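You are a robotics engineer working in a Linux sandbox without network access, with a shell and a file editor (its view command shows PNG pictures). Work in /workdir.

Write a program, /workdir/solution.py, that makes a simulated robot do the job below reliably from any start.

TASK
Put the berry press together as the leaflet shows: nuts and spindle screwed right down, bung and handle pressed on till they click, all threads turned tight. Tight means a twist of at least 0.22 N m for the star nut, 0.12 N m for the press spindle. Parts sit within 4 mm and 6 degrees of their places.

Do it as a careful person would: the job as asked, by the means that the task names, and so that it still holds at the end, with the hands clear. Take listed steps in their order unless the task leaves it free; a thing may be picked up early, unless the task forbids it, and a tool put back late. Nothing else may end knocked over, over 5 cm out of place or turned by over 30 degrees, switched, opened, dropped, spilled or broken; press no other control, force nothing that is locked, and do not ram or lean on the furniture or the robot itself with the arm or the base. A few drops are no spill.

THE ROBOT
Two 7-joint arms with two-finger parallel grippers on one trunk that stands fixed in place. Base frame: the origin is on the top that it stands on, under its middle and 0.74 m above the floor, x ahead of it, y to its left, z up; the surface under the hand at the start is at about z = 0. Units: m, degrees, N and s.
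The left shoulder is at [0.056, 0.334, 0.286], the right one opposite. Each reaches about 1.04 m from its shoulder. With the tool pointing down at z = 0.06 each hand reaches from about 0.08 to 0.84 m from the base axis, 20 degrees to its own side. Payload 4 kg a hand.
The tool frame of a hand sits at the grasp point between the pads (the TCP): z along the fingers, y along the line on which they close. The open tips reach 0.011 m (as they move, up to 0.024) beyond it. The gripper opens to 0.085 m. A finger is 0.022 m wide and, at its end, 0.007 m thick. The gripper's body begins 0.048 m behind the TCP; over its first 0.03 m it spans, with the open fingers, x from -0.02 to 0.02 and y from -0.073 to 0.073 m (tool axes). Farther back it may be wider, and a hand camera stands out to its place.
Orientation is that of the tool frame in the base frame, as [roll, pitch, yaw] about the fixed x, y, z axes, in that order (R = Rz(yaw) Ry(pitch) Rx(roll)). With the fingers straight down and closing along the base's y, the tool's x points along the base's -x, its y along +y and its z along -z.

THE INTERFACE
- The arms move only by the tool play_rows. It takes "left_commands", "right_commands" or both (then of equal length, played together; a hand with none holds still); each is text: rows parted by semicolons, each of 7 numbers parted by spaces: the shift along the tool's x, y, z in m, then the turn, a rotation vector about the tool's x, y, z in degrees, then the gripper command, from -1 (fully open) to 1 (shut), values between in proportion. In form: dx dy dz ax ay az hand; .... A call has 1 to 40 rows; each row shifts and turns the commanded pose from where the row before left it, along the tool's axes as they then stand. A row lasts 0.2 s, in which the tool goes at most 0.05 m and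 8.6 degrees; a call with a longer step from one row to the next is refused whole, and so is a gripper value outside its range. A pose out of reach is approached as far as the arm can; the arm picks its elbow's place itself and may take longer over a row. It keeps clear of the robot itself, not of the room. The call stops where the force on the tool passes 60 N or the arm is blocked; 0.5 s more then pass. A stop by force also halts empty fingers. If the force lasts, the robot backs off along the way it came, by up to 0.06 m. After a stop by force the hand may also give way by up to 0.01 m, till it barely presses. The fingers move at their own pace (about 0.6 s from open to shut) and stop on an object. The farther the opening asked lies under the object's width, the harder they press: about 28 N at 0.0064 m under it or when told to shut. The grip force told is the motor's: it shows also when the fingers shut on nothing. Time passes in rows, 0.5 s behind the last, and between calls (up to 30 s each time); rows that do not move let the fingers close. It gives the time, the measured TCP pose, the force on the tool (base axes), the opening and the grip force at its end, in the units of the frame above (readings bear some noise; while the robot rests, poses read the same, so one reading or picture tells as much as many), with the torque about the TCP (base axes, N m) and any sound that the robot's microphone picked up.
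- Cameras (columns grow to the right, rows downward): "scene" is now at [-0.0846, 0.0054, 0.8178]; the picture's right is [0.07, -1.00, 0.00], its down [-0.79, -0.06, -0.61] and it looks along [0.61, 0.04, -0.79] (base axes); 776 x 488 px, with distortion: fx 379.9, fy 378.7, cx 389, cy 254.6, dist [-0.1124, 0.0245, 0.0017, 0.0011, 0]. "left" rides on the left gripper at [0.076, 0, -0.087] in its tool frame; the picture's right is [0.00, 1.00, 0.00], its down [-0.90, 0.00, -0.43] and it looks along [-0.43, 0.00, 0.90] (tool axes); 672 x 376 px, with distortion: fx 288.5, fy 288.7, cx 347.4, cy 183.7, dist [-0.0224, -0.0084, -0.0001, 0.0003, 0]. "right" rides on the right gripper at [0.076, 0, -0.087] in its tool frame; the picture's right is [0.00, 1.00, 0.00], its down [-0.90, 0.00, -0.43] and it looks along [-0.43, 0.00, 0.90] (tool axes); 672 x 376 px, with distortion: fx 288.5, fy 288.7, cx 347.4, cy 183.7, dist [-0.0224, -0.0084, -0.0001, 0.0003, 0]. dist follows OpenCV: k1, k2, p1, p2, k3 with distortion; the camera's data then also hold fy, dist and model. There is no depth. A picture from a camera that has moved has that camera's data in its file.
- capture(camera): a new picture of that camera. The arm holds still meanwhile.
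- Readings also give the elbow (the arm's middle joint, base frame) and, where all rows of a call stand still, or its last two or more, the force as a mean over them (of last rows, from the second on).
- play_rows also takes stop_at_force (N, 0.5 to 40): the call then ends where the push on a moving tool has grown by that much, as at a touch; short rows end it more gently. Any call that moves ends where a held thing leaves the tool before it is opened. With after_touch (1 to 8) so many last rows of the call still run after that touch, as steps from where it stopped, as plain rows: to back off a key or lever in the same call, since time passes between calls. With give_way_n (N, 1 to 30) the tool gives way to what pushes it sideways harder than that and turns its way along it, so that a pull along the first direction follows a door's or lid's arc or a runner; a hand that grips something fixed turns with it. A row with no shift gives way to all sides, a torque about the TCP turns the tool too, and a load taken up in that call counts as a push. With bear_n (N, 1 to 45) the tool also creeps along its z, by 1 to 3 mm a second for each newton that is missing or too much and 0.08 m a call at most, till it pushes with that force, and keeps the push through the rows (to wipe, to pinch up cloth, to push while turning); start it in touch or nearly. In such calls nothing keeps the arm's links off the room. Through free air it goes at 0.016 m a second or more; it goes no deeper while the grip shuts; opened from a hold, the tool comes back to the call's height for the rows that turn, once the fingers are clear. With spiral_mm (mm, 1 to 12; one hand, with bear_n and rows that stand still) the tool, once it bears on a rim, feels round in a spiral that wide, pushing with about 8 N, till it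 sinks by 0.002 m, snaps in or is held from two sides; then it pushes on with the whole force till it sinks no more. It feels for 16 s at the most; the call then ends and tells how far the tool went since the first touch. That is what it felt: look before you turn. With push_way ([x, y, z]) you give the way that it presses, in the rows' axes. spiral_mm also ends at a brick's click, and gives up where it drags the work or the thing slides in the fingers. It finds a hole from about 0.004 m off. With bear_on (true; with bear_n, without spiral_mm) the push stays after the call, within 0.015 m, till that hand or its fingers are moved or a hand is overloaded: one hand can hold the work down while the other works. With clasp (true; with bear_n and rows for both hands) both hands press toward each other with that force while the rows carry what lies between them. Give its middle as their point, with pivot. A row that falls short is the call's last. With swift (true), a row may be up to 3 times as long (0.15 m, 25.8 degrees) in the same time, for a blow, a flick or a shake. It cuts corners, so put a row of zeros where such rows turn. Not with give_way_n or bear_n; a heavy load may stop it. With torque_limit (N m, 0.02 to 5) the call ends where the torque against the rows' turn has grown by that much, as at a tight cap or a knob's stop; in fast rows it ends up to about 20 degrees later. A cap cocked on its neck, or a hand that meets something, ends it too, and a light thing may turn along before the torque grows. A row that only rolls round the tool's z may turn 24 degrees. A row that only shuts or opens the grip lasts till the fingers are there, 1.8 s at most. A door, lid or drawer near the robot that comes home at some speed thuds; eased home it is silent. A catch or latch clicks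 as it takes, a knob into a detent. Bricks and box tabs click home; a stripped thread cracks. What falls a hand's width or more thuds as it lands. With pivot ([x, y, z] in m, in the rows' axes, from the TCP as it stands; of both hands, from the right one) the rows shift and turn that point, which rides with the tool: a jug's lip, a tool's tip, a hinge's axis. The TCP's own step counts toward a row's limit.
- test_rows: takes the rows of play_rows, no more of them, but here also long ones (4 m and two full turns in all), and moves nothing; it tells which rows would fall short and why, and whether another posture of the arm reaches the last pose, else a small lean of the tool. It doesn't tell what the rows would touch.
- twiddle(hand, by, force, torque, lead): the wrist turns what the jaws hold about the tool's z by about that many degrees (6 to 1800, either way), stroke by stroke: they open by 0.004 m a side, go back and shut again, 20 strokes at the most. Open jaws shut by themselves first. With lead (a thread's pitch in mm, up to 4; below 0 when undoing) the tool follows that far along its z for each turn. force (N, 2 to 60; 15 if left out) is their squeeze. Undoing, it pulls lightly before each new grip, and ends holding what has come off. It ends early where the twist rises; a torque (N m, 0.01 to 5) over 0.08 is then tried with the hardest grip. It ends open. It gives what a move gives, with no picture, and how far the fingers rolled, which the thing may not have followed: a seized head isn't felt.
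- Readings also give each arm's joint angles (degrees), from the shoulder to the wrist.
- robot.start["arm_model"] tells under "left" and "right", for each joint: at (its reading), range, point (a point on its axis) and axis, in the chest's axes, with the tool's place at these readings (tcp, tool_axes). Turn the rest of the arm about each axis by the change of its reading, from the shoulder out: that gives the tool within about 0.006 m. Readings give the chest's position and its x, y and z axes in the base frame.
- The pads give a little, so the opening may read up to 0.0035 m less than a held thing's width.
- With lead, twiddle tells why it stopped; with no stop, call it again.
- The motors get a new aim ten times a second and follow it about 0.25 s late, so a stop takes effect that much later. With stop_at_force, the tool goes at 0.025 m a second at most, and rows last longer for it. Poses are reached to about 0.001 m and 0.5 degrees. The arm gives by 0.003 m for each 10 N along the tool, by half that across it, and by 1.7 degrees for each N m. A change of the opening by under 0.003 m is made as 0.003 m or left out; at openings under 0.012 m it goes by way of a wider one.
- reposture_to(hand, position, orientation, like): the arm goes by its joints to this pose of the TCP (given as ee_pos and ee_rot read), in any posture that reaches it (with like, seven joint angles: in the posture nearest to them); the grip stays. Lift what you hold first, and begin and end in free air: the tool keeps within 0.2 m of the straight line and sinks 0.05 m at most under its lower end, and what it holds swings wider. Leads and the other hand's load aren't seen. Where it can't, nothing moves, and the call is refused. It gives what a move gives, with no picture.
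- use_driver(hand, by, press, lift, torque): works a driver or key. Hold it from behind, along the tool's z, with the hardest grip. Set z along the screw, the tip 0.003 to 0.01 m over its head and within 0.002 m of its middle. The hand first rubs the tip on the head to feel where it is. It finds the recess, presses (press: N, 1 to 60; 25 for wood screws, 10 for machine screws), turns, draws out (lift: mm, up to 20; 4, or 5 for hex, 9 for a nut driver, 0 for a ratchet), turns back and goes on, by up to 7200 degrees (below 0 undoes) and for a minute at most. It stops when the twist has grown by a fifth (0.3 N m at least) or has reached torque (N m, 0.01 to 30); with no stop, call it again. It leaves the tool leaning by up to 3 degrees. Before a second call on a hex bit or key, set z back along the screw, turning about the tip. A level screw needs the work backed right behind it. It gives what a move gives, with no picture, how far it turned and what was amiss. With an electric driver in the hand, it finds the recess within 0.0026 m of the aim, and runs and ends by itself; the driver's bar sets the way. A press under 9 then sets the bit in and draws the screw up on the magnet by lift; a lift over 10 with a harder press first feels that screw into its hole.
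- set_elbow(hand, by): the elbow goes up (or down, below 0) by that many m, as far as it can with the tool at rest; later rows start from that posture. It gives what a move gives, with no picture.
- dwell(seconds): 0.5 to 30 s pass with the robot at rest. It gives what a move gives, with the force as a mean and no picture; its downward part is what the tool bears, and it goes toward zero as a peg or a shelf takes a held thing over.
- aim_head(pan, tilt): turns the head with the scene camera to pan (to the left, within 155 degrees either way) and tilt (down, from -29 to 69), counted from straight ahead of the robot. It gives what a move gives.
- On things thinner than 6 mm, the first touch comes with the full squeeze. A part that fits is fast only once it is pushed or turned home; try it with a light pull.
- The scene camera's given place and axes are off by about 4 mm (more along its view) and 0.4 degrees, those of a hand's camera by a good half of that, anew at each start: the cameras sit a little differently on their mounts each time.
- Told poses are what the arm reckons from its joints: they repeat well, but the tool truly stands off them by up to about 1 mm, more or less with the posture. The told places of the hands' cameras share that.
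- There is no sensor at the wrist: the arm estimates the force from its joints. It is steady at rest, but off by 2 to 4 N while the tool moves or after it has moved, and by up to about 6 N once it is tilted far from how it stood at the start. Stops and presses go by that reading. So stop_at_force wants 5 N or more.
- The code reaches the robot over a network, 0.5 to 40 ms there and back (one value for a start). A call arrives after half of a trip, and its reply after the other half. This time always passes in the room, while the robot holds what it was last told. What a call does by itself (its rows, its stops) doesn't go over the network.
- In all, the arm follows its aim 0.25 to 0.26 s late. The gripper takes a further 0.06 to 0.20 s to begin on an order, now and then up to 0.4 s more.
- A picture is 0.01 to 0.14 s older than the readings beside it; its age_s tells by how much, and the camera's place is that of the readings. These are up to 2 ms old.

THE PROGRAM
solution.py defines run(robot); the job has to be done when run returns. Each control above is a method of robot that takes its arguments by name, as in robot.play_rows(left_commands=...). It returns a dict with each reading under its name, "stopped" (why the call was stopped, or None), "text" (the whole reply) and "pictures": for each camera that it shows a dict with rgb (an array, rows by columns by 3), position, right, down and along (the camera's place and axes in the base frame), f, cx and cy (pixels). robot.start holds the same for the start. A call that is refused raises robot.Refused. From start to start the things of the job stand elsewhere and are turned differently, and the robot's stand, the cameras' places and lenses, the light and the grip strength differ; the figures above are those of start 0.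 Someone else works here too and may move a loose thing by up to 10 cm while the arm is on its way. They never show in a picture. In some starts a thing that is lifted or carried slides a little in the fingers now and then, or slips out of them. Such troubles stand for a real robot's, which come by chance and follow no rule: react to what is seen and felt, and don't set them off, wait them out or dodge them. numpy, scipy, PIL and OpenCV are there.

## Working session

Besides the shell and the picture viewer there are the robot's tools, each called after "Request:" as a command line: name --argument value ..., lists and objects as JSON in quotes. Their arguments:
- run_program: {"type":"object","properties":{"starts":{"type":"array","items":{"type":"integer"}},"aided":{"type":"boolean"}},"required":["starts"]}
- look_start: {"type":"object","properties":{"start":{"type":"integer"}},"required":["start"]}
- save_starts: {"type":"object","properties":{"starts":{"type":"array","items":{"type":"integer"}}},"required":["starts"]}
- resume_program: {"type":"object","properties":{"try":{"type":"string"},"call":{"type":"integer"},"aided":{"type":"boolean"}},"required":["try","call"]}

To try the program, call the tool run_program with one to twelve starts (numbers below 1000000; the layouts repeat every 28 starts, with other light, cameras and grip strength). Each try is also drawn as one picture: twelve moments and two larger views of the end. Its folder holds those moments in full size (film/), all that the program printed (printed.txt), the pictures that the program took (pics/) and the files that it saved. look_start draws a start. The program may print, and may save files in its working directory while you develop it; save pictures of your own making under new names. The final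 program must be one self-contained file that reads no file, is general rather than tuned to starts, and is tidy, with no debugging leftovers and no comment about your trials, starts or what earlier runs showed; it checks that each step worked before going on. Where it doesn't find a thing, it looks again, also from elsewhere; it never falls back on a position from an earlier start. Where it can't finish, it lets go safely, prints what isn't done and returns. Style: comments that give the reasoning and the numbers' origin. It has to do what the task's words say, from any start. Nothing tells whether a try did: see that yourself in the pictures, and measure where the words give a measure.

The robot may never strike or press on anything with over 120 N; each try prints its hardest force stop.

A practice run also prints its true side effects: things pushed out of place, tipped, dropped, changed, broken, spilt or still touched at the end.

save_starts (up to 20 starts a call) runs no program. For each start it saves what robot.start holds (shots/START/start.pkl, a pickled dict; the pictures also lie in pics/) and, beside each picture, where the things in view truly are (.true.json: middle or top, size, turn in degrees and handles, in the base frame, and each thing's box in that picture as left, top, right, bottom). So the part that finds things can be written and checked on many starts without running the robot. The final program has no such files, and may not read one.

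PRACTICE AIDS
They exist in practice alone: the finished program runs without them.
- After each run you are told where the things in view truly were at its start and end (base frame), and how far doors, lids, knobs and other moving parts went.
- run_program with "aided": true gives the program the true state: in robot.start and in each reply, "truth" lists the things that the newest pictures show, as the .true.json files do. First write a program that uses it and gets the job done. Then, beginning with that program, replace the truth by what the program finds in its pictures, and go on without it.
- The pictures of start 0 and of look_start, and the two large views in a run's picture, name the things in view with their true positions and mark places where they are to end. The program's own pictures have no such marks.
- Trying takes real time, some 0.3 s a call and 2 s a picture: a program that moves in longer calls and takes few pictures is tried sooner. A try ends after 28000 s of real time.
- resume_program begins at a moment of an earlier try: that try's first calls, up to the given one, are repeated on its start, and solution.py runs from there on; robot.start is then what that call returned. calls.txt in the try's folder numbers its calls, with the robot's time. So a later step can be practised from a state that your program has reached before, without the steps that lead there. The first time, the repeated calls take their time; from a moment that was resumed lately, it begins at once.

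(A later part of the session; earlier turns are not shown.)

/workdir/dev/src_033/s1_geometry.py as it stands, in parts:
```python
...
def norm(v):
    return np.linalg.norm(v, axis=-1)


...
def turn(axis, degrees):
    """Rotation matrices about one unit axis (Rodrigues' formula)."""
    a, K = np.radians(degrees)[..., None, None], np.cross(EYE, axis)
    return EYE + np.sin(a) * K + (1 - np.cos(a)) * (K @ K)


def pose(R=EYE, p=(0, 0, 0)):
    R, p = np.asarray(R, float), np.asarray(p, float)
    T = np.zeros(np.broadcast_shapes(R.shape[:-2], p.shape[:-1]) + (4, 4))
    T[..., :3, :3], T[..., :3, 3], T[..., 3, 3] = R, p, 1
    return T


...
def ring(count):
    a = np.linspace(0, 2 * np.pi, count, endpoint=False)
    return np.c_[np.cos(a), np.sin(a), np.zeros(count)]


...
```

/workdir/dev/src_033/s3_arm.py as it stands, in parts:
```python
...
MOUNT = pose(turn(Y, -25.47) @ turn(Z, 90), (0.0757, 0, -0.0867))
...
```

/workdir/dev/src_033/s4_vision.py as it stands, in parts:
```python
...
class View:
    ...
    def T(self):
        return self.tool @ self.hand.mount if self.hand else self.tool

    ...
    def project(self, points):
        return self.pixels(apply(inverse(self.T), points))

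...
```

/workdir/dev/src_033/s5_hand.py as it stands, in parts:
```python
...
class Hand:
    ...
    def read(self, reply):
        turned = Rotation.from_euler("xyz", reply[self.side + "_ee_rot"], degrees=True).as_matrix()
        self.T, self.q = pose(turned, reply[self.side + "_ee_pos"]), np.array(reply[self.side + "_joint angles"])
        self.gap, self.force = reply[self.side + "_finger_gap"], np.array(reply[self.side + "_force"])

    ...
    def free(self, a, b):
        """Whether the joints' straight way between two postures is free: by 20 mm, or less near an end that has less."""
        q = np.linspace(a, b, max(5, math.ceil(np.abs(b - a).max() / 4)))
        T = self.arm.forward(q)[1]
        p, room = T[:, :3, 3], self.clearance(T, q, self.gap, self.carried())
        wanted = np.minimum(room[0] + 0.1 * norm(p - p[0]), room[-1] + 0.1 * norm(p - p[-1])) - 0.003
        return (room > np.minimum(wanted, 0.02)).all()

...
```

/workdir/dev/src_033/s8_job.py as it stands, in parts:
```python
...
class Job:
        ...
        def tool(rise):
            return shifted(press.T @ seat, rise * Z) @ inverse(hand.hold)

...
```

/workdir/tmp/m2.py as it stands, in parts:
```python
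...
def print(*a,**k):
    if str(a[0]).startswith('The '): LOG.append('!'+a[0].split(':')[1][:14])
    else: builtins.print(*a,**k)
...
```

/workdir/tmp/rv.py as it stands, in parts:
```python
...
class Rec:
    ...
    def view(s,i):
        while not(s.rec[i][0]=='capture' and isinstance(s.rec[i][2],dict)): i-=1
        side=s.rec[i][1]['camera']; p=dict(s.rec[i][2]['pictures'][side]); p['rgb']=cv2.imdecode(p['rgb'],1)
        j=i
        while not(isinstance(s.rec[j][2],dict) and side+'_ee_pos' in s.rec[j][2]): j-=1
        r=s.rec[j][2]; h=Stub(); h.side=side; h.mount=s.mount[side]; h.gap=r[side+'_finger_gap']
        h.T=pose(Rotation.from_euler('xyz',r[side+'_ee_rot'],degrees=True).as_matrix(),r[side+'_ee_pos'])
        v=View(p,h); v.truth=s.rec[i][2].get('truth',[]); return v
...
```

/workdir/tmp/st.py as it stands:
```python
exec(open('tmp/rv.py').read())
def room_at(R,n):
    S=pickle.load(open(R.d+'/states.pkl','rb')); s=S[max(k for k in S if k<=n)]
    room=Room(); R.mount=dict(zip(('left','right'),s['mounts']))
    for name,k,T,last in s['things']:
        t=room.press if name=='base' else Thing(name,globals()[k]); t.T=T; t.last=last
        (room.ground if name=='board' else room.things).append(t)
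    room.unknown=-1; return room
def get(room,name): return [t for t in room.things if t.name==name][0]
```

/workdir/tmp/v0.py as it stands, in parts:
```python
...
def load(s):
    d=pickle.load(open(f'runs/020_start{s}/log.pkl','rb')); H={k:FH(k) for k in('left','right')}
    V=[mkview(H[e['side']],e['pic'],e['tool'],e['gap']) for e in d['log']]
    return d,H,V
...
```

View /workdir/tmp/a.png

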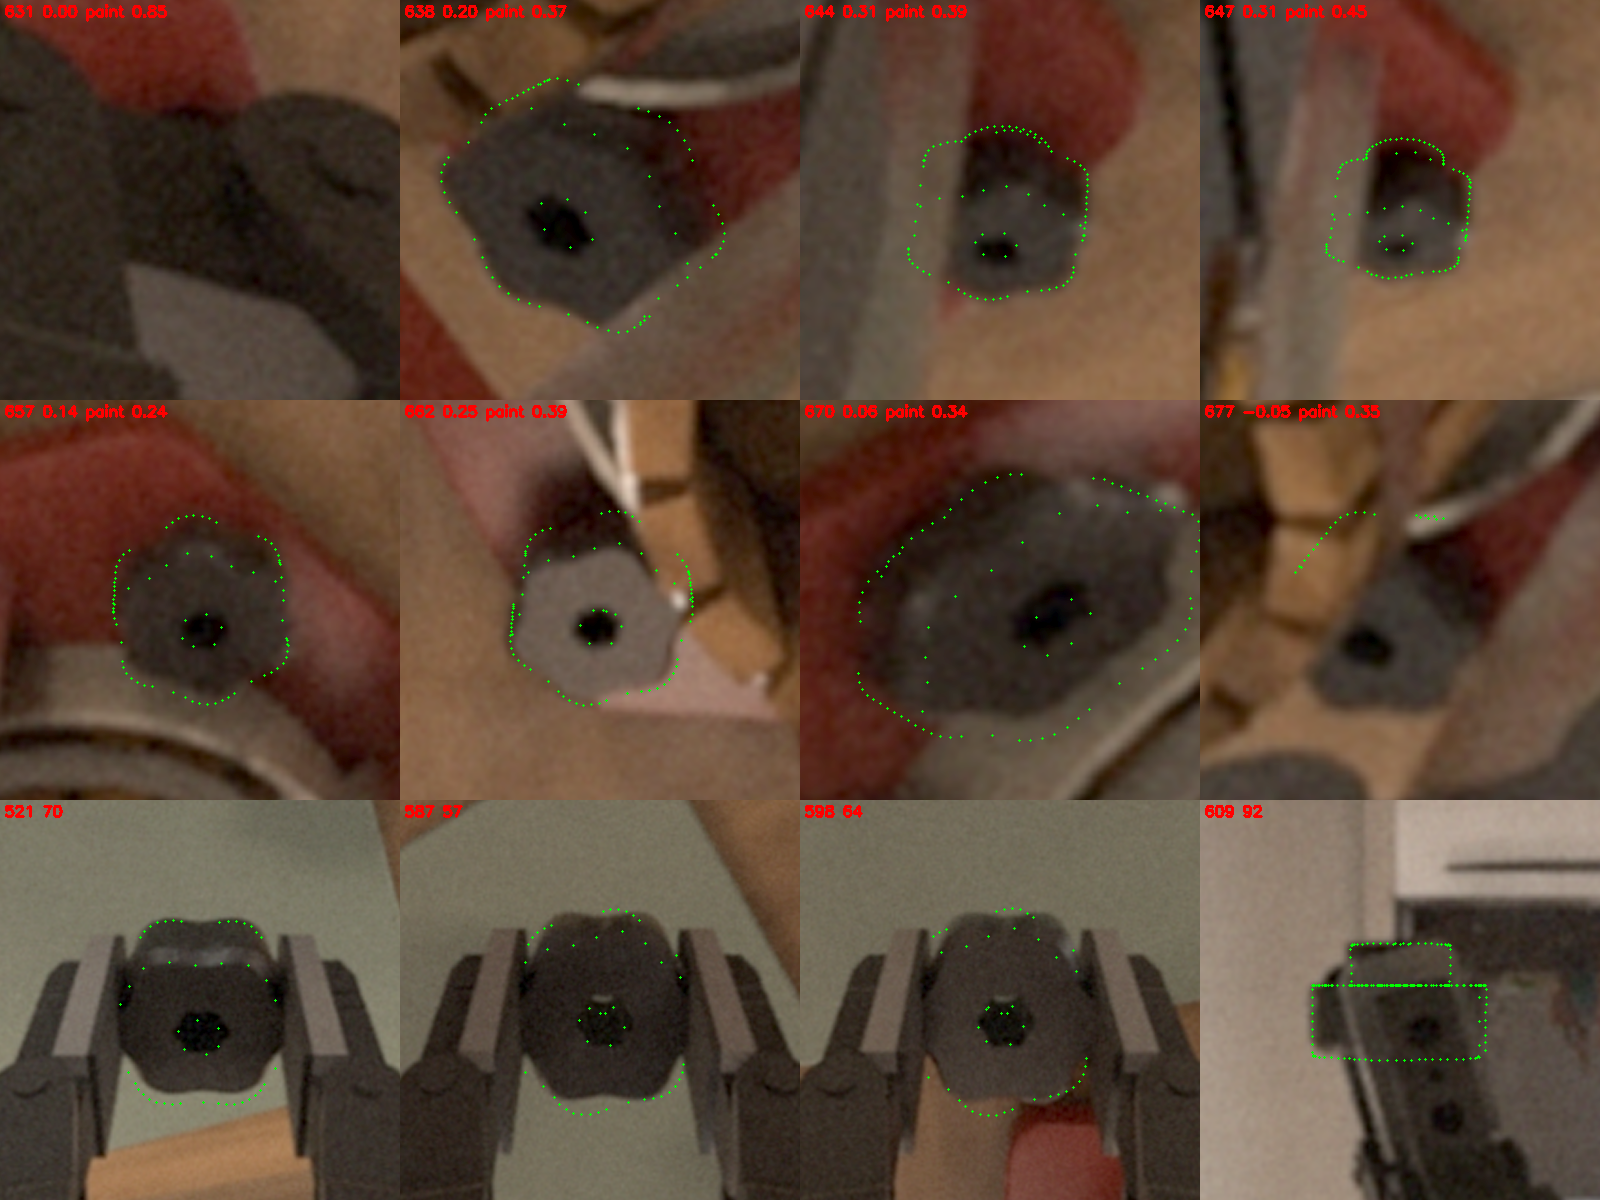

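```bash
cd /workdir && ls -d runs/0[23]*_start* | wc -l; ls shots | wc -l; cat > tmp/c1.py <<'E'
exec(open('tmp/st.py').read())
import os
def uvs(view,mask):
    l=np.log(cv2.GaussianBlur(view.rgb.astype(np.float32),(0,0),.8)+2)[mask]
    return np.r_[np.median(l[:,0]-l[:,1]),np.median(l[:,2]-l[:,1]),np.median(l[:,1])]
out={}
for d in sorted(glob.glob('runs/02[6-9]_start*')+glob.glob('runs/033*')):
    if not os.path.exists(d+'/rec.pkl'): continue
    R=Rec(d[5:]) if 0 else Rec.__new__(Rec); R.d=d; R.rec=pickle.load(open(d+'/rec.pkl','rb')); R.mount={'left':MOUNT,'right':MOUNT}
    rows=[]
    for i,(n,k,r) in enumerate(R.rec):
        if n!='capture' or k['camera']=='scene' or not r.get('truth'): continue
        v=R.view(i); own=cv2.erode(1-v.free,np.ones((15,15),np.uint8))>0; own[:8]=own[-8:]=0; own[:,:8]=own[:,-8:]=0
        f=uvs(v,own); allm=uvs(v,v.free>0)
        for t in v.truth:
            if 'centre' not in t: continue
            c=np.array(t['centre']); dist=norm(c-v.T[:3,3])
            if dist>0.33 or dist<0.1: continue
            key={'star nut':'nut','press handle':'handle','outlet bung':'bung','press yoke':'yoke','wooden ram':'ram','press spindle':'spindle'}.get(t['name'])
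            if not key: continue
            off={'nut':ring(12)*0.008+Z*0.004,'yoke':pose(turn(Z,t['yaw']))[:3,0]*np.array([[.03],[.05],[-.03],[-.05]])}.get(key,ring(6)*0.002)
            p=v.project(c+off).round().astype(int)
            if (p<8).any() or (p[:,0]>660).any() or (p[:,1]>366).any(): continue
            if not v.free[p[:,1],p[:,0]].all() and norm(c-v.tool[:3,3])>0.04: continue
            m=np.zeros(v.free.shape,bool); m[p[:,1],p[:,0]]=1
            rows.append((key,v.hand.side,i,*uvs(v,m),*f,*allm))
    out[d[5:]]=rows
pickle.dump(out,open('tmp/c1.pkl','wb'))
E
export OMP_NUM_THREADS=1 OPENBLAS_NUM_THREADS=1; time python tmp/c1.py; cat > tmp/c2.py <<'E'
import pickle,numpy as np
np.set_printoptions(precision=2,suppress=True,linewidth=200)
out=pickle.load(open('tmp/c1.pkl','rb'))
for run,rows in out.items():
    s=''
    for side in 'left','right':
        r=[x for x in rows if x[1]==side]
        f=np.median([x[6:9] for x in r],0); n=[x[3:6] for x in r if x[0]=='nut']
        s+=f" {side[0]} fing {f[0]:5.2f} {f[1]:5.2f} {f[2]:3.1f} nut "+('%5.2f %5.2f %3.1f'%tuple(np.median(n,0)) if n else ' '*15)+' |'
    print(f'{run:12}',s)
E
python tmp/c2.py
```

```text
49
28
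026_start12   l fing  0.20 -0.16 3.8 nut  0.17 -0.11 3.9 | r fing  0.11 -0.06 4.0 nut  0.13 -0.05 4.2 |
026_start21   l fing  0.12 -0.17 3.7 nut  0.09 -0.10 3.9 | r fing  0.09 -0.10 3.6 nut  0.08 -0.07 3.7 |
026_start24   l fing  0.23 -0.19 2.9 nut  0.16 -0.09 3.3 | r fing  0.17 -0.16 3.5 nut  0.16 -0.13 3.9 |
026_start26   l fing  0.11 -0.11 3.6 nut  0.08 -0.06 3.9 | r fing  0.18 -0.13 3.6 nut  0.20 -0.12 3.6 |
026_start3    l fing  0.17 -0.17 3.6 nut  0.17 -0.13 3.8 | r fing  0.23 -0.20 3.2 nut  0.19 -0.14 3.4 |
026_start7    l fing  0.11 -0.13 3.6 nut  0.11 -0.12 4.0 | r fing  0.11 -0.10 3.6 nut                 |
027_start15   l fing  0.06 -0.05 3.8 nut  0.05  0.00 3.8 | r fing  0.10 -0.04 4.1 nut  0.13 -0.06 3.6 |
027_start4    l fing  0.18 -0.19 3.3 nut  0.13 -0.11 3.6 | r fing  0.21 -0.19 3.2 nut  0.13 -0.12 4.2 |
027_start5    l fing  0.15 -0.17 3.3 nut  0.09 -0.08 3.7 | r fing  0.21 -0.21 3.2 nut  0.11 -0.10 3.9 |
027_start7    l fing  0.10 -0.10 3.7 nut  0.13 -0.13 3.8 | r fing  0.08 -0.10 3.7 nut  0.12 -0.11 3.3 |
027_start8    l fing  0.13 -0.20 3.6 nut  0.10 -0.13 3.8 | r fing  0.20 -0.20 3.1 nut  0.18 -0.13 3.3 |
027_start9    l fing  0.15 -0.12 3.5 nut  0.10 -0.07 3.9 | r fing  0.05 -0.06 4.0 nut  0.08 -0.07 3.9 |
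028_start10   l fing  0.11 -0.05 3.8 nut  0.11 -0.03 3.9 | r fing  0.12 -0.05 4.0 nut  0.17 -0.09 3.9 |
028_start11   l fing  0.18 -0.22 3.5 nut  0.12 -0.12 3.9 | r fing  0.16 -0.19 3.5 nut  0.13 -0.11 4.0 |
028_start13   l fing  0.20 -0.22 3.3 nut  0.14 -0.13 3.7 | r fing  0.18 -0.20 3.4 nut  0.13 -0.12 3.7 |
028_start14   l fing  0.16 -0.11 3.6 nut  0.15 -0.06 3.9 | r fing  0.24 -0.20 3.3 nut  0.17 -0.11 3.4 |
028_start4    l fing  0.18 -0.19 3.2 nut  0.13 -0.13 3.6 | r fing  0.16 -0.16 3.4 nut  0.14 -0.13 3.7 |
028_start9    l fing  0.15 -0.12 3.5 nut  0.10 -0.06 3.9 | r fing  0.03 -0.03 4.0 nut  0.06 -0.04 3.7 |
029_start16   l fing  0.19 -0.16 3.8 nut  0.13 -0.06 3.8 | r fing  0.05 -0.02 3.5 nut  0.04 -0.01 3.6 |
029_start17   l fing  0.14 -0.14 3.9 nut  0.18 -0.15 3.7 | r fing  0.12 -0.12 3.6 nut  0.14 -0.09 3.4 |
029_start18   l fing  0.11 -0.13 3.2 nut  0.05 -0.03 3.5 | r fing  0.15 -0.15 3.5 nut  0.13 -0.05 3.3 |
029_start19   l fing  0.16 -0.15 3.5 nut  0.13 -0.10 3.7 | r fing  0.05 -0.06 4.2 nut  0.08 -0.07 3.9 |
029_start20   l fing  0.16 -0.21 3.7 nut  0.12 -0.13 3.9 | r fing  0.10 -0.12 3.8 nut  0.10 -0.10 3.9 |
029_start22   l fing  0.17 -0.16 3.6 nut  0.12 -0.08 4.0 | r fing  0.16 -0.15 3.4 nut  0.14 -0.08 3.5 |
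033_start23   l fing  0.13 -0.08 3.4 nut  0.11 -0.05 3.9 | r fing  0.12 -0.06 3.6 nut  0.14 -0.06 3.6 |
033_start25   l fing  0.16 -0.19 3.6 nut  0.11 -0.10 4.0 | r fing  0.15 -0.17 3.6 nut  0.11 -0.08 3.9 |
033_start27   l fing  0.24 -0.17 3.0 nut  0.18 -0.10 3.3 | r fing  0.17 -0.16 3.4 nut  0.13 -0.10 3.5 |
033_start38   l fing  0.15 -0.12 3.4 nut  0.11 -0.06 3.8 | r fing  0.17 -0.13 3.6 nut  0.15 -0.09 4.1 |
033_start44   l fing  0.15 -0.16 3.6 nut  0.12 -0.09 3.7 | r fing  0.16 -0.13 3.6 nut  0.10 -0.06 4.0 |
033_start46   l fing  0.28 -0.28 3.3 nut  0.23 -0.19 3.5 | r fing  0.18 -0.20 3.6 nut  0.21 -0.19 3.2 |
real	1m20.467s
user	1m20.897s
sys	0m7.960s
```

```bash
cd /workdir && cat > tmp/c3.py <<'E'
import pickle,numpy as np
np.set_printoptions(precision=3,suppress=True,linewidth=200)
out=pickle.load(open('tmp/c1.pkl','rb'))
for key in 'nut','handle','spindle','yoke','ram','bung':
    A=[];G=[]
    for run,rows in out.items():
        for side in 'left','right':
            r=[x for x in rows if x[1]==side]; f=np.median([x[6:9] for x in r],0); f0=np.array(r[0][6:9])
            n=[(*x[3:9],*f,*f0) for x in r if x[0]==key]; A+=n
            if len(n)>2: G.append(np.median(n,0))
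    for nm,M in (('pic',np.array(A)),('cam',np.array(G))):
        mad=lambda x:1.48*np.median(abs(x-np.median(x,0)),0)
        print(key,nm,len(M),'median',np.median(M[:,:3],0),'mad k=0',mad(M[:,:2]),*[f'| {t} k={k} {mad(M[:,:2]-k*M[:,j:j+2])}' for t,j,k in (('view',3,.6),('view',3,.9),('first',9,.6))])
print(np.median([x[6:9] for rows in out.values() for x in rows],0))
E
python tmp/c3.py
```

```text
nut pic 1097 median [ 0.123 -0.092  3.772] mad k=0 [0.041 0.046] | view k=0.6 [0.043 0.045] | view k=0.9 [0.054 0.056] | first k=0.6 [0.042 0.046]
nut cam 58 median [ 0.128 -0.095  3.776] mad k=0 [0.033 0.045] | view k=0.6 [0.029 0.025] | view k=0.9 [0.036 0.038] | first k=0.6 [0.03 0.04]
handle pic 340 median [ 0.12  -0.096  3.673] mad k=0 [0.051 0.046] | view k=0.6 [0.037 0.044] | view k=0.9 [0.042 0.057] | first k=0.6 [0.042 0.05 ]
handle cam 34 median [ 0.119 -0.097  3.628] mad k=0 [0.043 0.037] | view k=0.6 [0.026 0.027] | view k=0.9 [0.031 0.035] | first k=0.6 [0.032 0.049]
spindle pic 612 median [ 0.111 -0.103  4.492] mad k=0 [0.068 0.07 ] | view k=0.6 [0.063 0.064] | view k=0.9 [0.068 0.085] | first k=0.6 [0.063 0.064]
spindle cam 57 median [ 0.118 -0.115  4.459] mad k=0 [0.056 0.06 ] | view k=0.6 [0.04  0.054] | view k=0.9 [0.043 0.067] | first k=0.6 [0.048 0.05 ]
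yoke pic 510 median [ 0.968 -0.215  3.876] mad k=0 [0.233 0.063] | view k=0.6 [0.215 0.059] | view k=0.9 [0.219 0.069] | first k=0.6 [0.217 0.057]
yoke cam 51 median [ 0.973 -0.227  3.836] mad k=0 [0.124 0.044] | view k=0.6 [0.118 0.032] | view k=0.9 [0.109 0.038] | first k=0.6 [0.139 0.042]
ram pic 931 median [ 0.317 -0.384  4.232] mad k=0 [0.175 0.151] | view k=0.6 [0.119 0.12 ] | view k=0.9 [0.127 0.116] | first k=0.6 [0.149 0.146]
ram cam 58 median [ 0.336 -0.385  4.24 ] mad k=0 [0.11  0.083] | view k=0.6 [0.071 0.061] | view k=0.9 [0.072 0.06 ] | first k=0.6 [0.097 0.064]
bung pic 932 median [ 0.4   -1.22   4.583] mad k=0 [0.063 0.254] | view k=0.6 [0.048 0.241] | view k=0.9 [0.046 0.243] | first k=0.6 [0.063 0.249]
bung cam 59 median [ 0.392 -1.213  4.612] mad k=0 [0.044 0.099] | view k=0.6 [0.025 0.107] | view k=0.9 [0.022 0.109] | first k=0.6 [0.04  0.102]
[ 0.154 -0.147  3.528]
```

```bash
cd /workdir; ls; wc -l src/*.py; cat mk.sh
```

```text
dev
mk.sh
pics
runs
shots
solution.py
src
start0
tmp
   215 src/s1_geometry.py
   112 src/s2_parts.py
   115 src/s3_arm.py
   271 src/s4_vision.py
   407 src/s5_hand.py
   112 src/s6_find.py
   239 src/s7_plans.py
   430 src/s8_job.py
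  1901 total
#!/bin/bash
cd /workdir; if [ "$1" = final ]; then cat src/s*.py > solution.py; else cat src/s*.py dev/hook.py > solution.py; fi
python -c "import ast;ast.parse(open('solution.py').read())"; wc -l solution.py
```

```bash
cd /workdir; cat src/s8_job.py
```

```text
# ---------------------------------------------------------------------------------------------------
# The job.

TOUCH = 7  # N: well over the 4 N by which the force reading is off in motion


class Job:
    def __init__(self, robot):
        self.robot, self.room = robot, Room()
        left, right = self.hands = [Hand(robot, self.room, side) for side in ("left", "right")]
        left.other, right.other = right, left
        self.press = press = self.room.press
        rods = (ROD / MM, 0), (-ROD / MM, 0)
        # The leaflet's steps. The twists are well over the 0.22 and 0.12 N m asked for, since the arm only
        # estimates them, and well under the 0.7 N m at which the loose base turns along.
        self.todo = [Part("bung", BUNG, press, OUTLET[:2] / MM, 28, 35, 42, lean=0, snaps=True),
                     Part("drain plate", PLATE, press, (0, 0), 22, 22, 42),
                     Part("basket", BASKET, press, (0, 0), 28.5, 28.5, 32),
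                     Part("ram", RAM, press, (0, 0), 52.5, 52.5, 113.5),
                     *(Part("sleeve", SLEEVE, press, rod, 18, 18, 177) for rod in rods),
                     Part("yoke", YOKE, press, (0, 0), 150, 150, 177),
                     *(Part("star nut", NUT, press, rod, 166, 174.6, 177, lean=0, lead=1.5, twist=0.36) for rod in rods),
                     Part("spindle", SPINDLE, press, (0, 0), 144, 165.6, 172, lean=0, lead=4, twist=0.24),
                     Part("handle", HANDLE, press, (0, 0), 220, 225, 236, lean=0, snaps=True)]

    # Looking

    def look(self, target, distance, earlier=()):
        """A picture by the nearer of the empty hands, in a list that is empty if neither gets there."""
        for hand in sorted((h for h in self.hands if not h.load), key=lambda h: norm(h.arm.shoulder - target)):
            hand.get_room()
            view = hand.look(target, distance, earlier)
            if view:
                return [view]
        return []

    def site(self, centre, radius, count):
        """Pictures of a place from several sides, with the place: (views, centre, radius)."""
        views = []
        for _ in range(count):
            views += self.look(centre, 0.2 + 0.6 * radius, views)
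        return views, centre, radius

    def find(self, thing, sites):
        """Sets a thing's pose, if it is at one of the sites. A doubtful match gets a closer look."""
        thing.T, score, T, views = None, 0, None, []
        for site in sites:
            if site[0] and score < SURE:
                score, T, views = max((score, T, views), (*search(self.room, thing, *site), site[0]), key=lambda fit: fit[0])
        for _ in range(2):
            if DOUBTFUL < score < SURE:
                middle = apply(T, thing.shape.middle)[0]
                views = self.look(middle, 0.16 + 0.6 * thing.shape.size, views) + views[:2]
                score, T = search(self.room, thing, views, middle, 6 * thing.kind.grain)
        thing.T = T if score > FOUND else None
        return score > FOUND

    def locate(self, thing, hint, places=40):
        """Looks for a thing round a point, and then at more places all over the work area, the nearest first."""
        if thing in self.todo and norm((thing.home() - hint)[:2]) < 0.12:  # it may have fallen into its seat
            score, T = fit_seated(self.room, thing, self.site(thing.home(), thing.shape.size, 3)[0])
            if score > FOUND:
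                thing.T = T
                return True
        hint = np.array([hint[0], hint[1], 0.02])
        grid = hint + np.mgrid[-5:6, -5:6, 0:1].reshape(3, -1).T * 0.16
        grid = grid[(self.room.area.distance(grid) < -0.08) & (norm(grid) > 0.22) & (grid[:, 0] > 0.1)]  # not on the trunk
        centres = [hint] + sorted(grid[norm(grid - hint) > 0.01], key=lambda centre: norm(centre - hint))[:places]
        return any(self.find(thing, [self.site(centre, 0.15 + thing.shape.size / 4, 3 if centre is hint else 2)])
                   for centre in centres)

    def survey(self):
        """Calibrates the hands' cameras and finds everything, the tall things first."""
        room, press = self.room, self.press
        boards, middle = [Thing("board", BOARD) for _ in range(2)], np.array([0.5, 0, 0])
        overview = [hand.picture() for hand in self.hands]
        for hand, first in zip(self.hands, overview[:]):
            hand.get_room()
            overview.append(hand.look(middle + 0.1 * hand.arm.outward * Y, 0.5) or hand.picture())
            hand.mount = fit_mount([first, overview[-1]])
        self.hands[0].get_room()
        overview += [View(reply["pictures"]["scene"]) for reply in (self.robot.start, self.robot.capture(camera="scene"))]
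        room.things += [Thing("leaflet", LEAFLET), press]
        room.ground += boards
        for thing in room.things + boards:
            if not self.find(thing, [(overview, middle, 0.6)]) and not self.locate(thing, middle):
                raise Trouble(f"the {thing.name} is nowhere to be seen")
        room.unknown = 0.16  # a sleeve that stands on a board
        room.mark_area()

        sites = [self.site(board.T[:3, 3], 0.3, 3) for board in boards]
        # The pads alone can't tell a camera's turn from its shift; the base seen from several sides can.
        views = []
        for hand in self.hands:
            hand.get_room()
            own = []
            for _ in range(3):
                own += filter(None, [hand.look(press.T[:3, 3] + 0.02 * Z, 0.3, own)])
            views += own
        if not self.find(press, [(views, press.middle(), 0.12)]):
            raise Trouble("the base isn't where it was seen")
        for _ in range(3):
            for hand in {view.hand for view in views}:
                hand.mount = fit_mount([view for view in views if view.hand is hand], [press])
            press.T = refine(press.shape, press.T, views, spread_of((2, 2, 0.3), (0.05, 0.05, 1)), room.in_sight(press))
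        for thing in room.placed([room.ground[0], press]):
            thing.T = fit_lying(room, thing, thing.T, views + sites[0][0] + sites[1][0], 0.1)[1]

        # Large and plain things first: a small model may fit on a piece of a larger thing, but not the reverse.
        order = BASKET, PLATE, RAM, YOKE, SLEEVE, NUT, HANDLE, TALL_HOLDER, LOW_HOLDER, SPINDLE, BUNG
        holders, hint = [Thing("holder", TALL_HOLDER), Thing("holder", LOW_HOLDER)], middle
        for thing in sorted(self.todo + holders, key=lambda thing: order.index(thing.kind)):
            room.things.append(thing)
            sites.sort(key=lambda site: norm(site[1] - hint))
            # A part that doesn't show now may be hidden by another, and is sought further when its turn comes.
            if self.find(thing, sites) or thing in self.todo and self.locate(thing, hint, 4):
                hint = thing.middle()
            thing.last = hint
        room.unknown = -1.0
        room.mark_area()

    # Handling

    def confirm(self, hand, part):
        """Refits a part by a picture from just before it; it may have been moved, or been seen wrongly from afar."""
        view, others = hand.picture(), self.room.in_sight(part)
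        T = refine(part.shape, part.T, [view], spread_of((2, 2, 0.7), (1.5, 1.5, 6)), others, (9, 6, 4, 2, 2))
        score, part.last = support(part, T, [view], others), part.middle()
        rival, R = search(self.room, part, [view], part.last, 0.012 if score > FOUND else 0.04)
        if score > max(DOUBTFUL, rival - 0.1) or rival > FOUND and apart(part.kind, T, R) < 0.004:
            part.T = T
            return
        part.T = R if rival > SURE else None
        raise Trouble("it doesn't lie as it was seen before")

    def reach_in(self, hand, part, grip, T):
        """Goes straight in with the open hand and closes it on a part at pose T; backs out if that fails."""
        goal = T @ grip.T
        try:
            hand.glide(backed(goal, 0.05))
            if hand.glide(goal, 0.004, stop_at_force=TOUCH)["stopped"]:
                if norm(hand.T[:3, 3] - goal[:3, 3]) > 0.004:
                    raise Trouble("the fingers have met something on their way to it")
                hand.glide(backed(hand.aim, 0.001))
            hand.close_on(part, grip)
        except Trouble:
            hand.let_go(grip.width)
            hand.glide(backed(goal, HOVER))
            raise

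    def grasp(self, part, sequels):
        """Closes the best suited hand on a part that lies somewhere, and returns that hand."""
        plan = (picking(self.hands, part, grips_of(part.kind), sequels)
                or picking(self.hands, part, grips_of(part.kind, 5), sequels))
        if plan is None:
            part.last, part.T = part.middle(), None
            raise Trouble("no hand can get at it")
        hand, symmetry, grip, q = plan
        part.T = part.T @ symmetry
        hover = backed(part.T @ grip.T, HOVER)
        part.tried.append((hand, hover[:3, :3]))
        hand.get_room()
        hand.set_gap(grip.width + SPARE)
        hand.travel(hover, q)
        self.confirm(hand, part)
        T, part.T = part.T, None
        self.reach_in(hand, part, grip, T)
        if part.kind is SLEEVE and abs(T[2, 2]) > 0.9 and part.offset(T)[0] > 0.01:
            self.room.things.append(Thing("peg", PEG, pose(p=apply(T, part.shape.middle)[0] - part.shape.middle)))
        return hand

    def clear_of_press(self, hand):
        """Draws a hand straight up, if it is down between the press's parts."""
        points = np.r_[hand_at(hand.gap)[0].points, hand.carried() if hand.load else np.zeros((0, 3))]
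        rise = self.press.shape.high[2] + 0.02 - apply(hand.T, points)[:, 2].min()
        if rise > 0.01 and norm((hand.T[:3, 3] - self.press.T[:3, 3])[:2]) < 0.11:
            hand.glide(shifted(hand.aim, rise * Z), 0.005, stop_at_force=20)

    def refit_hold(self, hand, side=None):
        """Takes a picture, and by it how the part sits in the fingers. If that is in doubt, the other hand's camera
        has a look from the `side` too; if the part has slid, what was planned for the old hold is given up."""
        part, before, view = hand.load, hand.hold, hand.picture()
        hold = None if side or hand.unsure else track_held(hand, view)
        if hold is None:
            # The best second view is from behind the hand, between the fingers and across the first.
            middle, sight = apply(hand.T @ before, part.shape.middle)[0], hand.T[:3, :3] @ unit((1, 0, 0.6))
            second = side or hand.other.look(middle, 0.15 + 0.4 * part.shape.size, [view], sight)
            score, hold = fit_held(hand, [view, second] if second else [view])
            if not side:
                hand.get_room()
            hand.check_load()
            hold = hold if score > DOUBTFUL else before
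        hand.hold, hand.unsure = hold, False
        if angle(hold[:3, 2], before[:3, 2]) > 4 or norm(((hold - before) @ hand.grip.contact)[:3, 3]) > 0.003:
            raise Slid("it has slid in the fingers")
        return view

    def pass_over(self, giver, plan):
        _, meeting, posture, symmetry, grip, q = plan
        taker, part, width = giver.other, giver.load, giver.grip.width
        giver.get_room()
        giver.travel(meeting, posture)
        self.refit_hold(giver)
        taker.set_gap(grip.width + SPARE)
        taker.travel(backed(giver.T @ giver.hold @ symmetry @ grip.T, HOVER), q)
        side = taker.picture()
        self.refit_hold(giver, side)
        # Each arm is off by up to 1 mm, so the taker goes by its own camera.
        T = refine(part.shape, giver.T @ giver.hold @ symmetry, [side], spread_of(1.2, 1), giver.shapes())
        if leeway(giver.T, width, giver.T @ giver.hold @ symmetry @ grip.T, grip.width) < 0.001:
            raise Slid("it has slid in the fingers")
        self.reach_in(taker, part, grip, T)
        giver.let_go(width)
        giver.glide(backed(giver.aim, HOVER), 0.01)
        taker.get_room()

    def put_down(self, hand):
        part, width = hand.load, hand.grip.width
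        plan = resting(hand, part, hand.grip, hand.hold)
        if plan is None:
            raise Trouble("there is no place to set it down")
        _, T, q = plan
        hand.get_room()
        hand.travel(shifted(T, HOVER * Z) @ inverse(hand.hold), q)
        self.refit_hold(hand)
        hand.glide(shifted(T, -0.003 * Z) @ inverse(hand.hold), 0.002, stop_at_force=TOUCH)
        hand.let_go(width)
        part.T = T
        hand.glide(backed(hand.aim, HOVER), 0.01)

    def fetch(self, part):
        """Gets a part into a hand that can fit it, and returns that hand with its seating."""
        for _ in range(4):
            hand = next((hand for hand in self.hands if hand.load), None)
            if hand is None:
                hand = self.grasp(part, ((0, seating), (100, handover), (1000, resting)))
                hand.glide(shifted(hand.aim, 0.06 * Z), 0.005, stop_at_force=20)  # clear of a peg or holder
                self.clear_of_press(hand)
            self.refit_hold(hand)
            # The real hold is a little off the planned one; a plan isn't given up for that.
            if plan := seating(hand, part, hand.grip, hand.hold, least=0.0015):
                return hand, plan
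            if plan := handover(hand, part, hand.grip, hand.hold, least=0.002):
                self.pass_over(hand, plan)
            else:
                self.put_down(hand)
        raise Trouble("no grip on it suits its seat")

    # Fitting

    def refit_press(self, hand, view):
        """Refits the press, which may have crept or been moved, in the picture that also shows the part."""
        press = self.press
        others = self.room.in_sight(press) + [(hand.load.shape, hand.T @ hand.hold)]
        T = refine(press.shape, press.T, [view], spread_of((2, 2, 0.3), (0.05, 0.05, 1)), others)
        if support(press, T, [view], others) > DOUBTFUL:
            press.T = T
            return
        self.clear_of_press(hand)
        T = press.T
        if not self.locate(press, press.middle()):
            press.T = T
        raise Trouble("the press isn't where it was")

    def insert(self, hand, plan):
        """Brings the part over its seat and down until it rests there; checks by the depth that it went in."""
        part, press, (_, seat, q) = hand.load, self.press, plan

        def tool(rise):
            return shifted(press.T @ seat, rise * Z) @ inverse(hand.hold)

        def blocked():
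            # A stop by force leaves the hand up to 4 mm short. That is too coarse for the push fits, whose rims are low.
            T, slack = (hand.press(16), 0.0012) if part.snaps else (hand.T, 0.004)
            return part.offset(T @ hand.hold)[1] > part.touch + slack and not hand.snapped

        hand.get_room()
        hand.travel(tool(part.above()), q)
        for rise in part.above(), part.entry + 0.012:
            hand.glide(tool(rise), 0.005, stop_at_force=10)
            self.refit_press(hand, self.refit_hold(hand))
        hand.glide(tool(part.entry + 0.01))
        hand.snapped = False
        hand.glide(tool(-0.004), 0.002, stop_at_force=TOUCH)
        while blocked():  # it feels for the way in, and goes on for as long as it sinks
            height = hand.T[2, 3]
            hand.push(8, spiral_mm=4)
            if not blocked():
                break
            if hand.T[2, 3] > height - 0.004:
                raise Trouble("it doesn't go in")
            hand.glide(shifted(hand.aim, Z * (tool(-0.004) - hand.aim)[2, 3]), 0.002, stop_at_force=TOUCH)

    def press_home(self, hand):
        """Pushes until the part snaps in. Push fits take up to 30 N, and friction and the arm's reckoning add to that."""
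        part = hand.load
        hand.press(36)
        if not hand.snapped:  # from about 25 N on it slides between the pads, so the shut finger tips push on its top
            top = part.home() + Z * (part.shape.high[2] / 2 + tip(0))
            top = pose(swing(hand.T[:3, 2], -Z) @ hand.T[:3, :3], top)
            hand.let_go(hand.grip.width)
            hand.glide(shifted(top, Z * (part.entry + 0.008)), 0.005)
            hand.set_gap(0)
            hand.glide(shifted(top, -0.006 * Z), 0.002, stop_at_force=TOUCH)
            hand.press(44)
            hand.glide(shifted(hand.aim, 0.008 * Z))
        part.clicked = hand.snapped
        if not part.clicked:
            raise Trouble("it doesn't click")

    def screw_home(self, hand, started):
        """Starts the thread while the part is still held, then turns it by strokes until it is tight."""
        part, grip = hand.load, hand.grip
        height, turned, stops = min(part.offset(hand.T @ hand.hold)[1], part.touch), 0, 0
        if not started:  # the first stroke goes round the part's axis, which may lie beside the tool's
            hand.push(4)
            hand.play(rows_along(hand.hold @ pose(turn(Z, -STROKE)) @ inverse(hand.hold)), bear_n=4)
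            height, turned = part.touch, STROKE[-1]
        hand.let_go(grip.width)
        pitch = part.lead * MM / 360
        while stops < 2:  # a second stop shows that the first was no false alarm
            if not stops and turned > part.touch / pitch + 1080:
                raise Trouble("it turns without getting tight")
            # The hand drifts as it twiddles, so it is set on the thread's axis anew before each go.
            T, place = hand.T @ inverse(grip.T), (self.press.T @ part.seat)[:3, 3] + Z * max(0, height - turned * pitch)
            hand.glide(pose(swing(T[:3, 2], Z) @ T[:3, :3], place) @ grip.T)
            reply = hand.twiddle(60 if stops else 720, part.twist, part.lead)
            turned += reply["fingers rolled"]
            if "on nothing" in reply["text"]:
                raise Trouble("it is gone from between the fingers")
            stops = stops + 1 if "twist at the wrist rose" in reply["text"] else 0
        if turned * pitch < 0.6 * height - 0.001:
            hand.twiddle(-turned - 120, part.twist, -part.lead)
            raise Trouble("its thread has bound early")

    def verify(self, part, views):
        """Checks in pictures that a part is home, and makes it a piece of the press."""
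        press, part.last = self.press, part.home()
        for again in (True, True, False):
            score, T = fit_seated(self.room, part, views)
            sideways, height, tilt = part.offset(T)
            if score > DOUBTFUL and max(sideways, abs(height)) < 0.003 and tilt < 5:
                placed = pose(turn(Z, math.degrees(math.atan2(*(inverse(press.T) @ T)[1::-1, 0]))), part.seat[:3, 3])
                press.shape = Shape(press.shape.solids + [solid.moved(placed) for solid in part.shape.solids], press.shape.step / MM)
                part.T = None
                return
            if again:
                views = views + self.look(apply(T, part.shape.middle)[0], 0.2 + part.shape.size, views)
        part.T = T if score > FOUND else None
        raise Trouble("it doesn't show in its seat")

    def attempt(self, part):
        """One go at a step, from whatever state an earlier one has left."""
        seating_cost.cache_clear()
        started = False
        if not any(hand.load for hand in self.hands):
            if part.T is None and not self.locate(part, part.last):
                raise Missing("it is nowhere to be seen")
            sideways, height, tilt = part.offset(part.T)
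            started = sideways < 0.004 and height < part.touch + 0.003 and tilt < 10
        if started and not (part.lead or part.snaps and not part.clicked):
            return self.verify(part, self.site(part.middle(), 0.1, 2)[0])
        if started:
            hand = self.grasp(part, ((0, seating),))
            hand.snapped = False
        else:
            hand, plan = self.fetch(part)
            self.insert(hand, plan)
        part.last, width = part.home(), hand.grip.width
        try:
            if part.snaps:
                self.press_home(hand)
            elif part.lead:
                self.screw_home(hand, started)
        finally:
            hand.let_go(width)
            hand.glide(shifted(hand.aim, HOVER * Z), 0.01)
            part.T = self.press.T @ part.seat  # so that the arms keep clear of it, whatever has happened
        view = hand.picture()
        self.clear_of_press(hand)
        self.verify(part, [view])

    def install(self, part):
        """Tries a step until it works. To plan anew for a slid part costs little, so that counts as a third of a try."""
        tries = 0
        while tries < 12:
            try:
                return self.attempt(part)
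            except Trouble as trouble:
                print(f"The {part.name}: {trouble}.")
                tries += 1 / 3 if isinstance(trouble, Slid) else 1
                for hand in self.hands:
                    hand.unsure = not isinstance(trouble, Slid)
                    with contextlib.suppress(Trouble):
                        self.clear_of_press(hand)
        raise Missing("it fails again and again")

    def finish(self):
        """Sets down what is still held, if need be right where the hand is, and takes the hands away."""
        for hand in self.hands * 3:
            with contextlib.suppress(Trouble):
                if hand.load:
                    self.clear_of_press(hand)
                    self.put_down(hand)
        for hand in self.hands:
            with contextlib.suppress(Trouble):
                if hand.load:
                    start = hand.aim
                    hand.glide(shifted(start, -start[2, 3] * Z), 0.004, stop_at_force=TOUCH)
                    hand.let_go(hand.gap)
                    hand.glide(start, 0.01)
        for hand in self.hands * 2:  # one may be in the other's way at first
            with contextlib.suppress(Trouble):
                hand.park()


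def run(robot):
    job = Job(robot)
    try:
        job.survey()
        while job.todo:
            job.install(job.todo[0])
            del job.todo[0]
        print("The press is put together.")
    except (Trouble, Missing) as reason:
        print(f"Stopped: {reason}. Not fitted: {', '.join(part.name for part in job.todo)}.")
    finally:
        job.finish()
```

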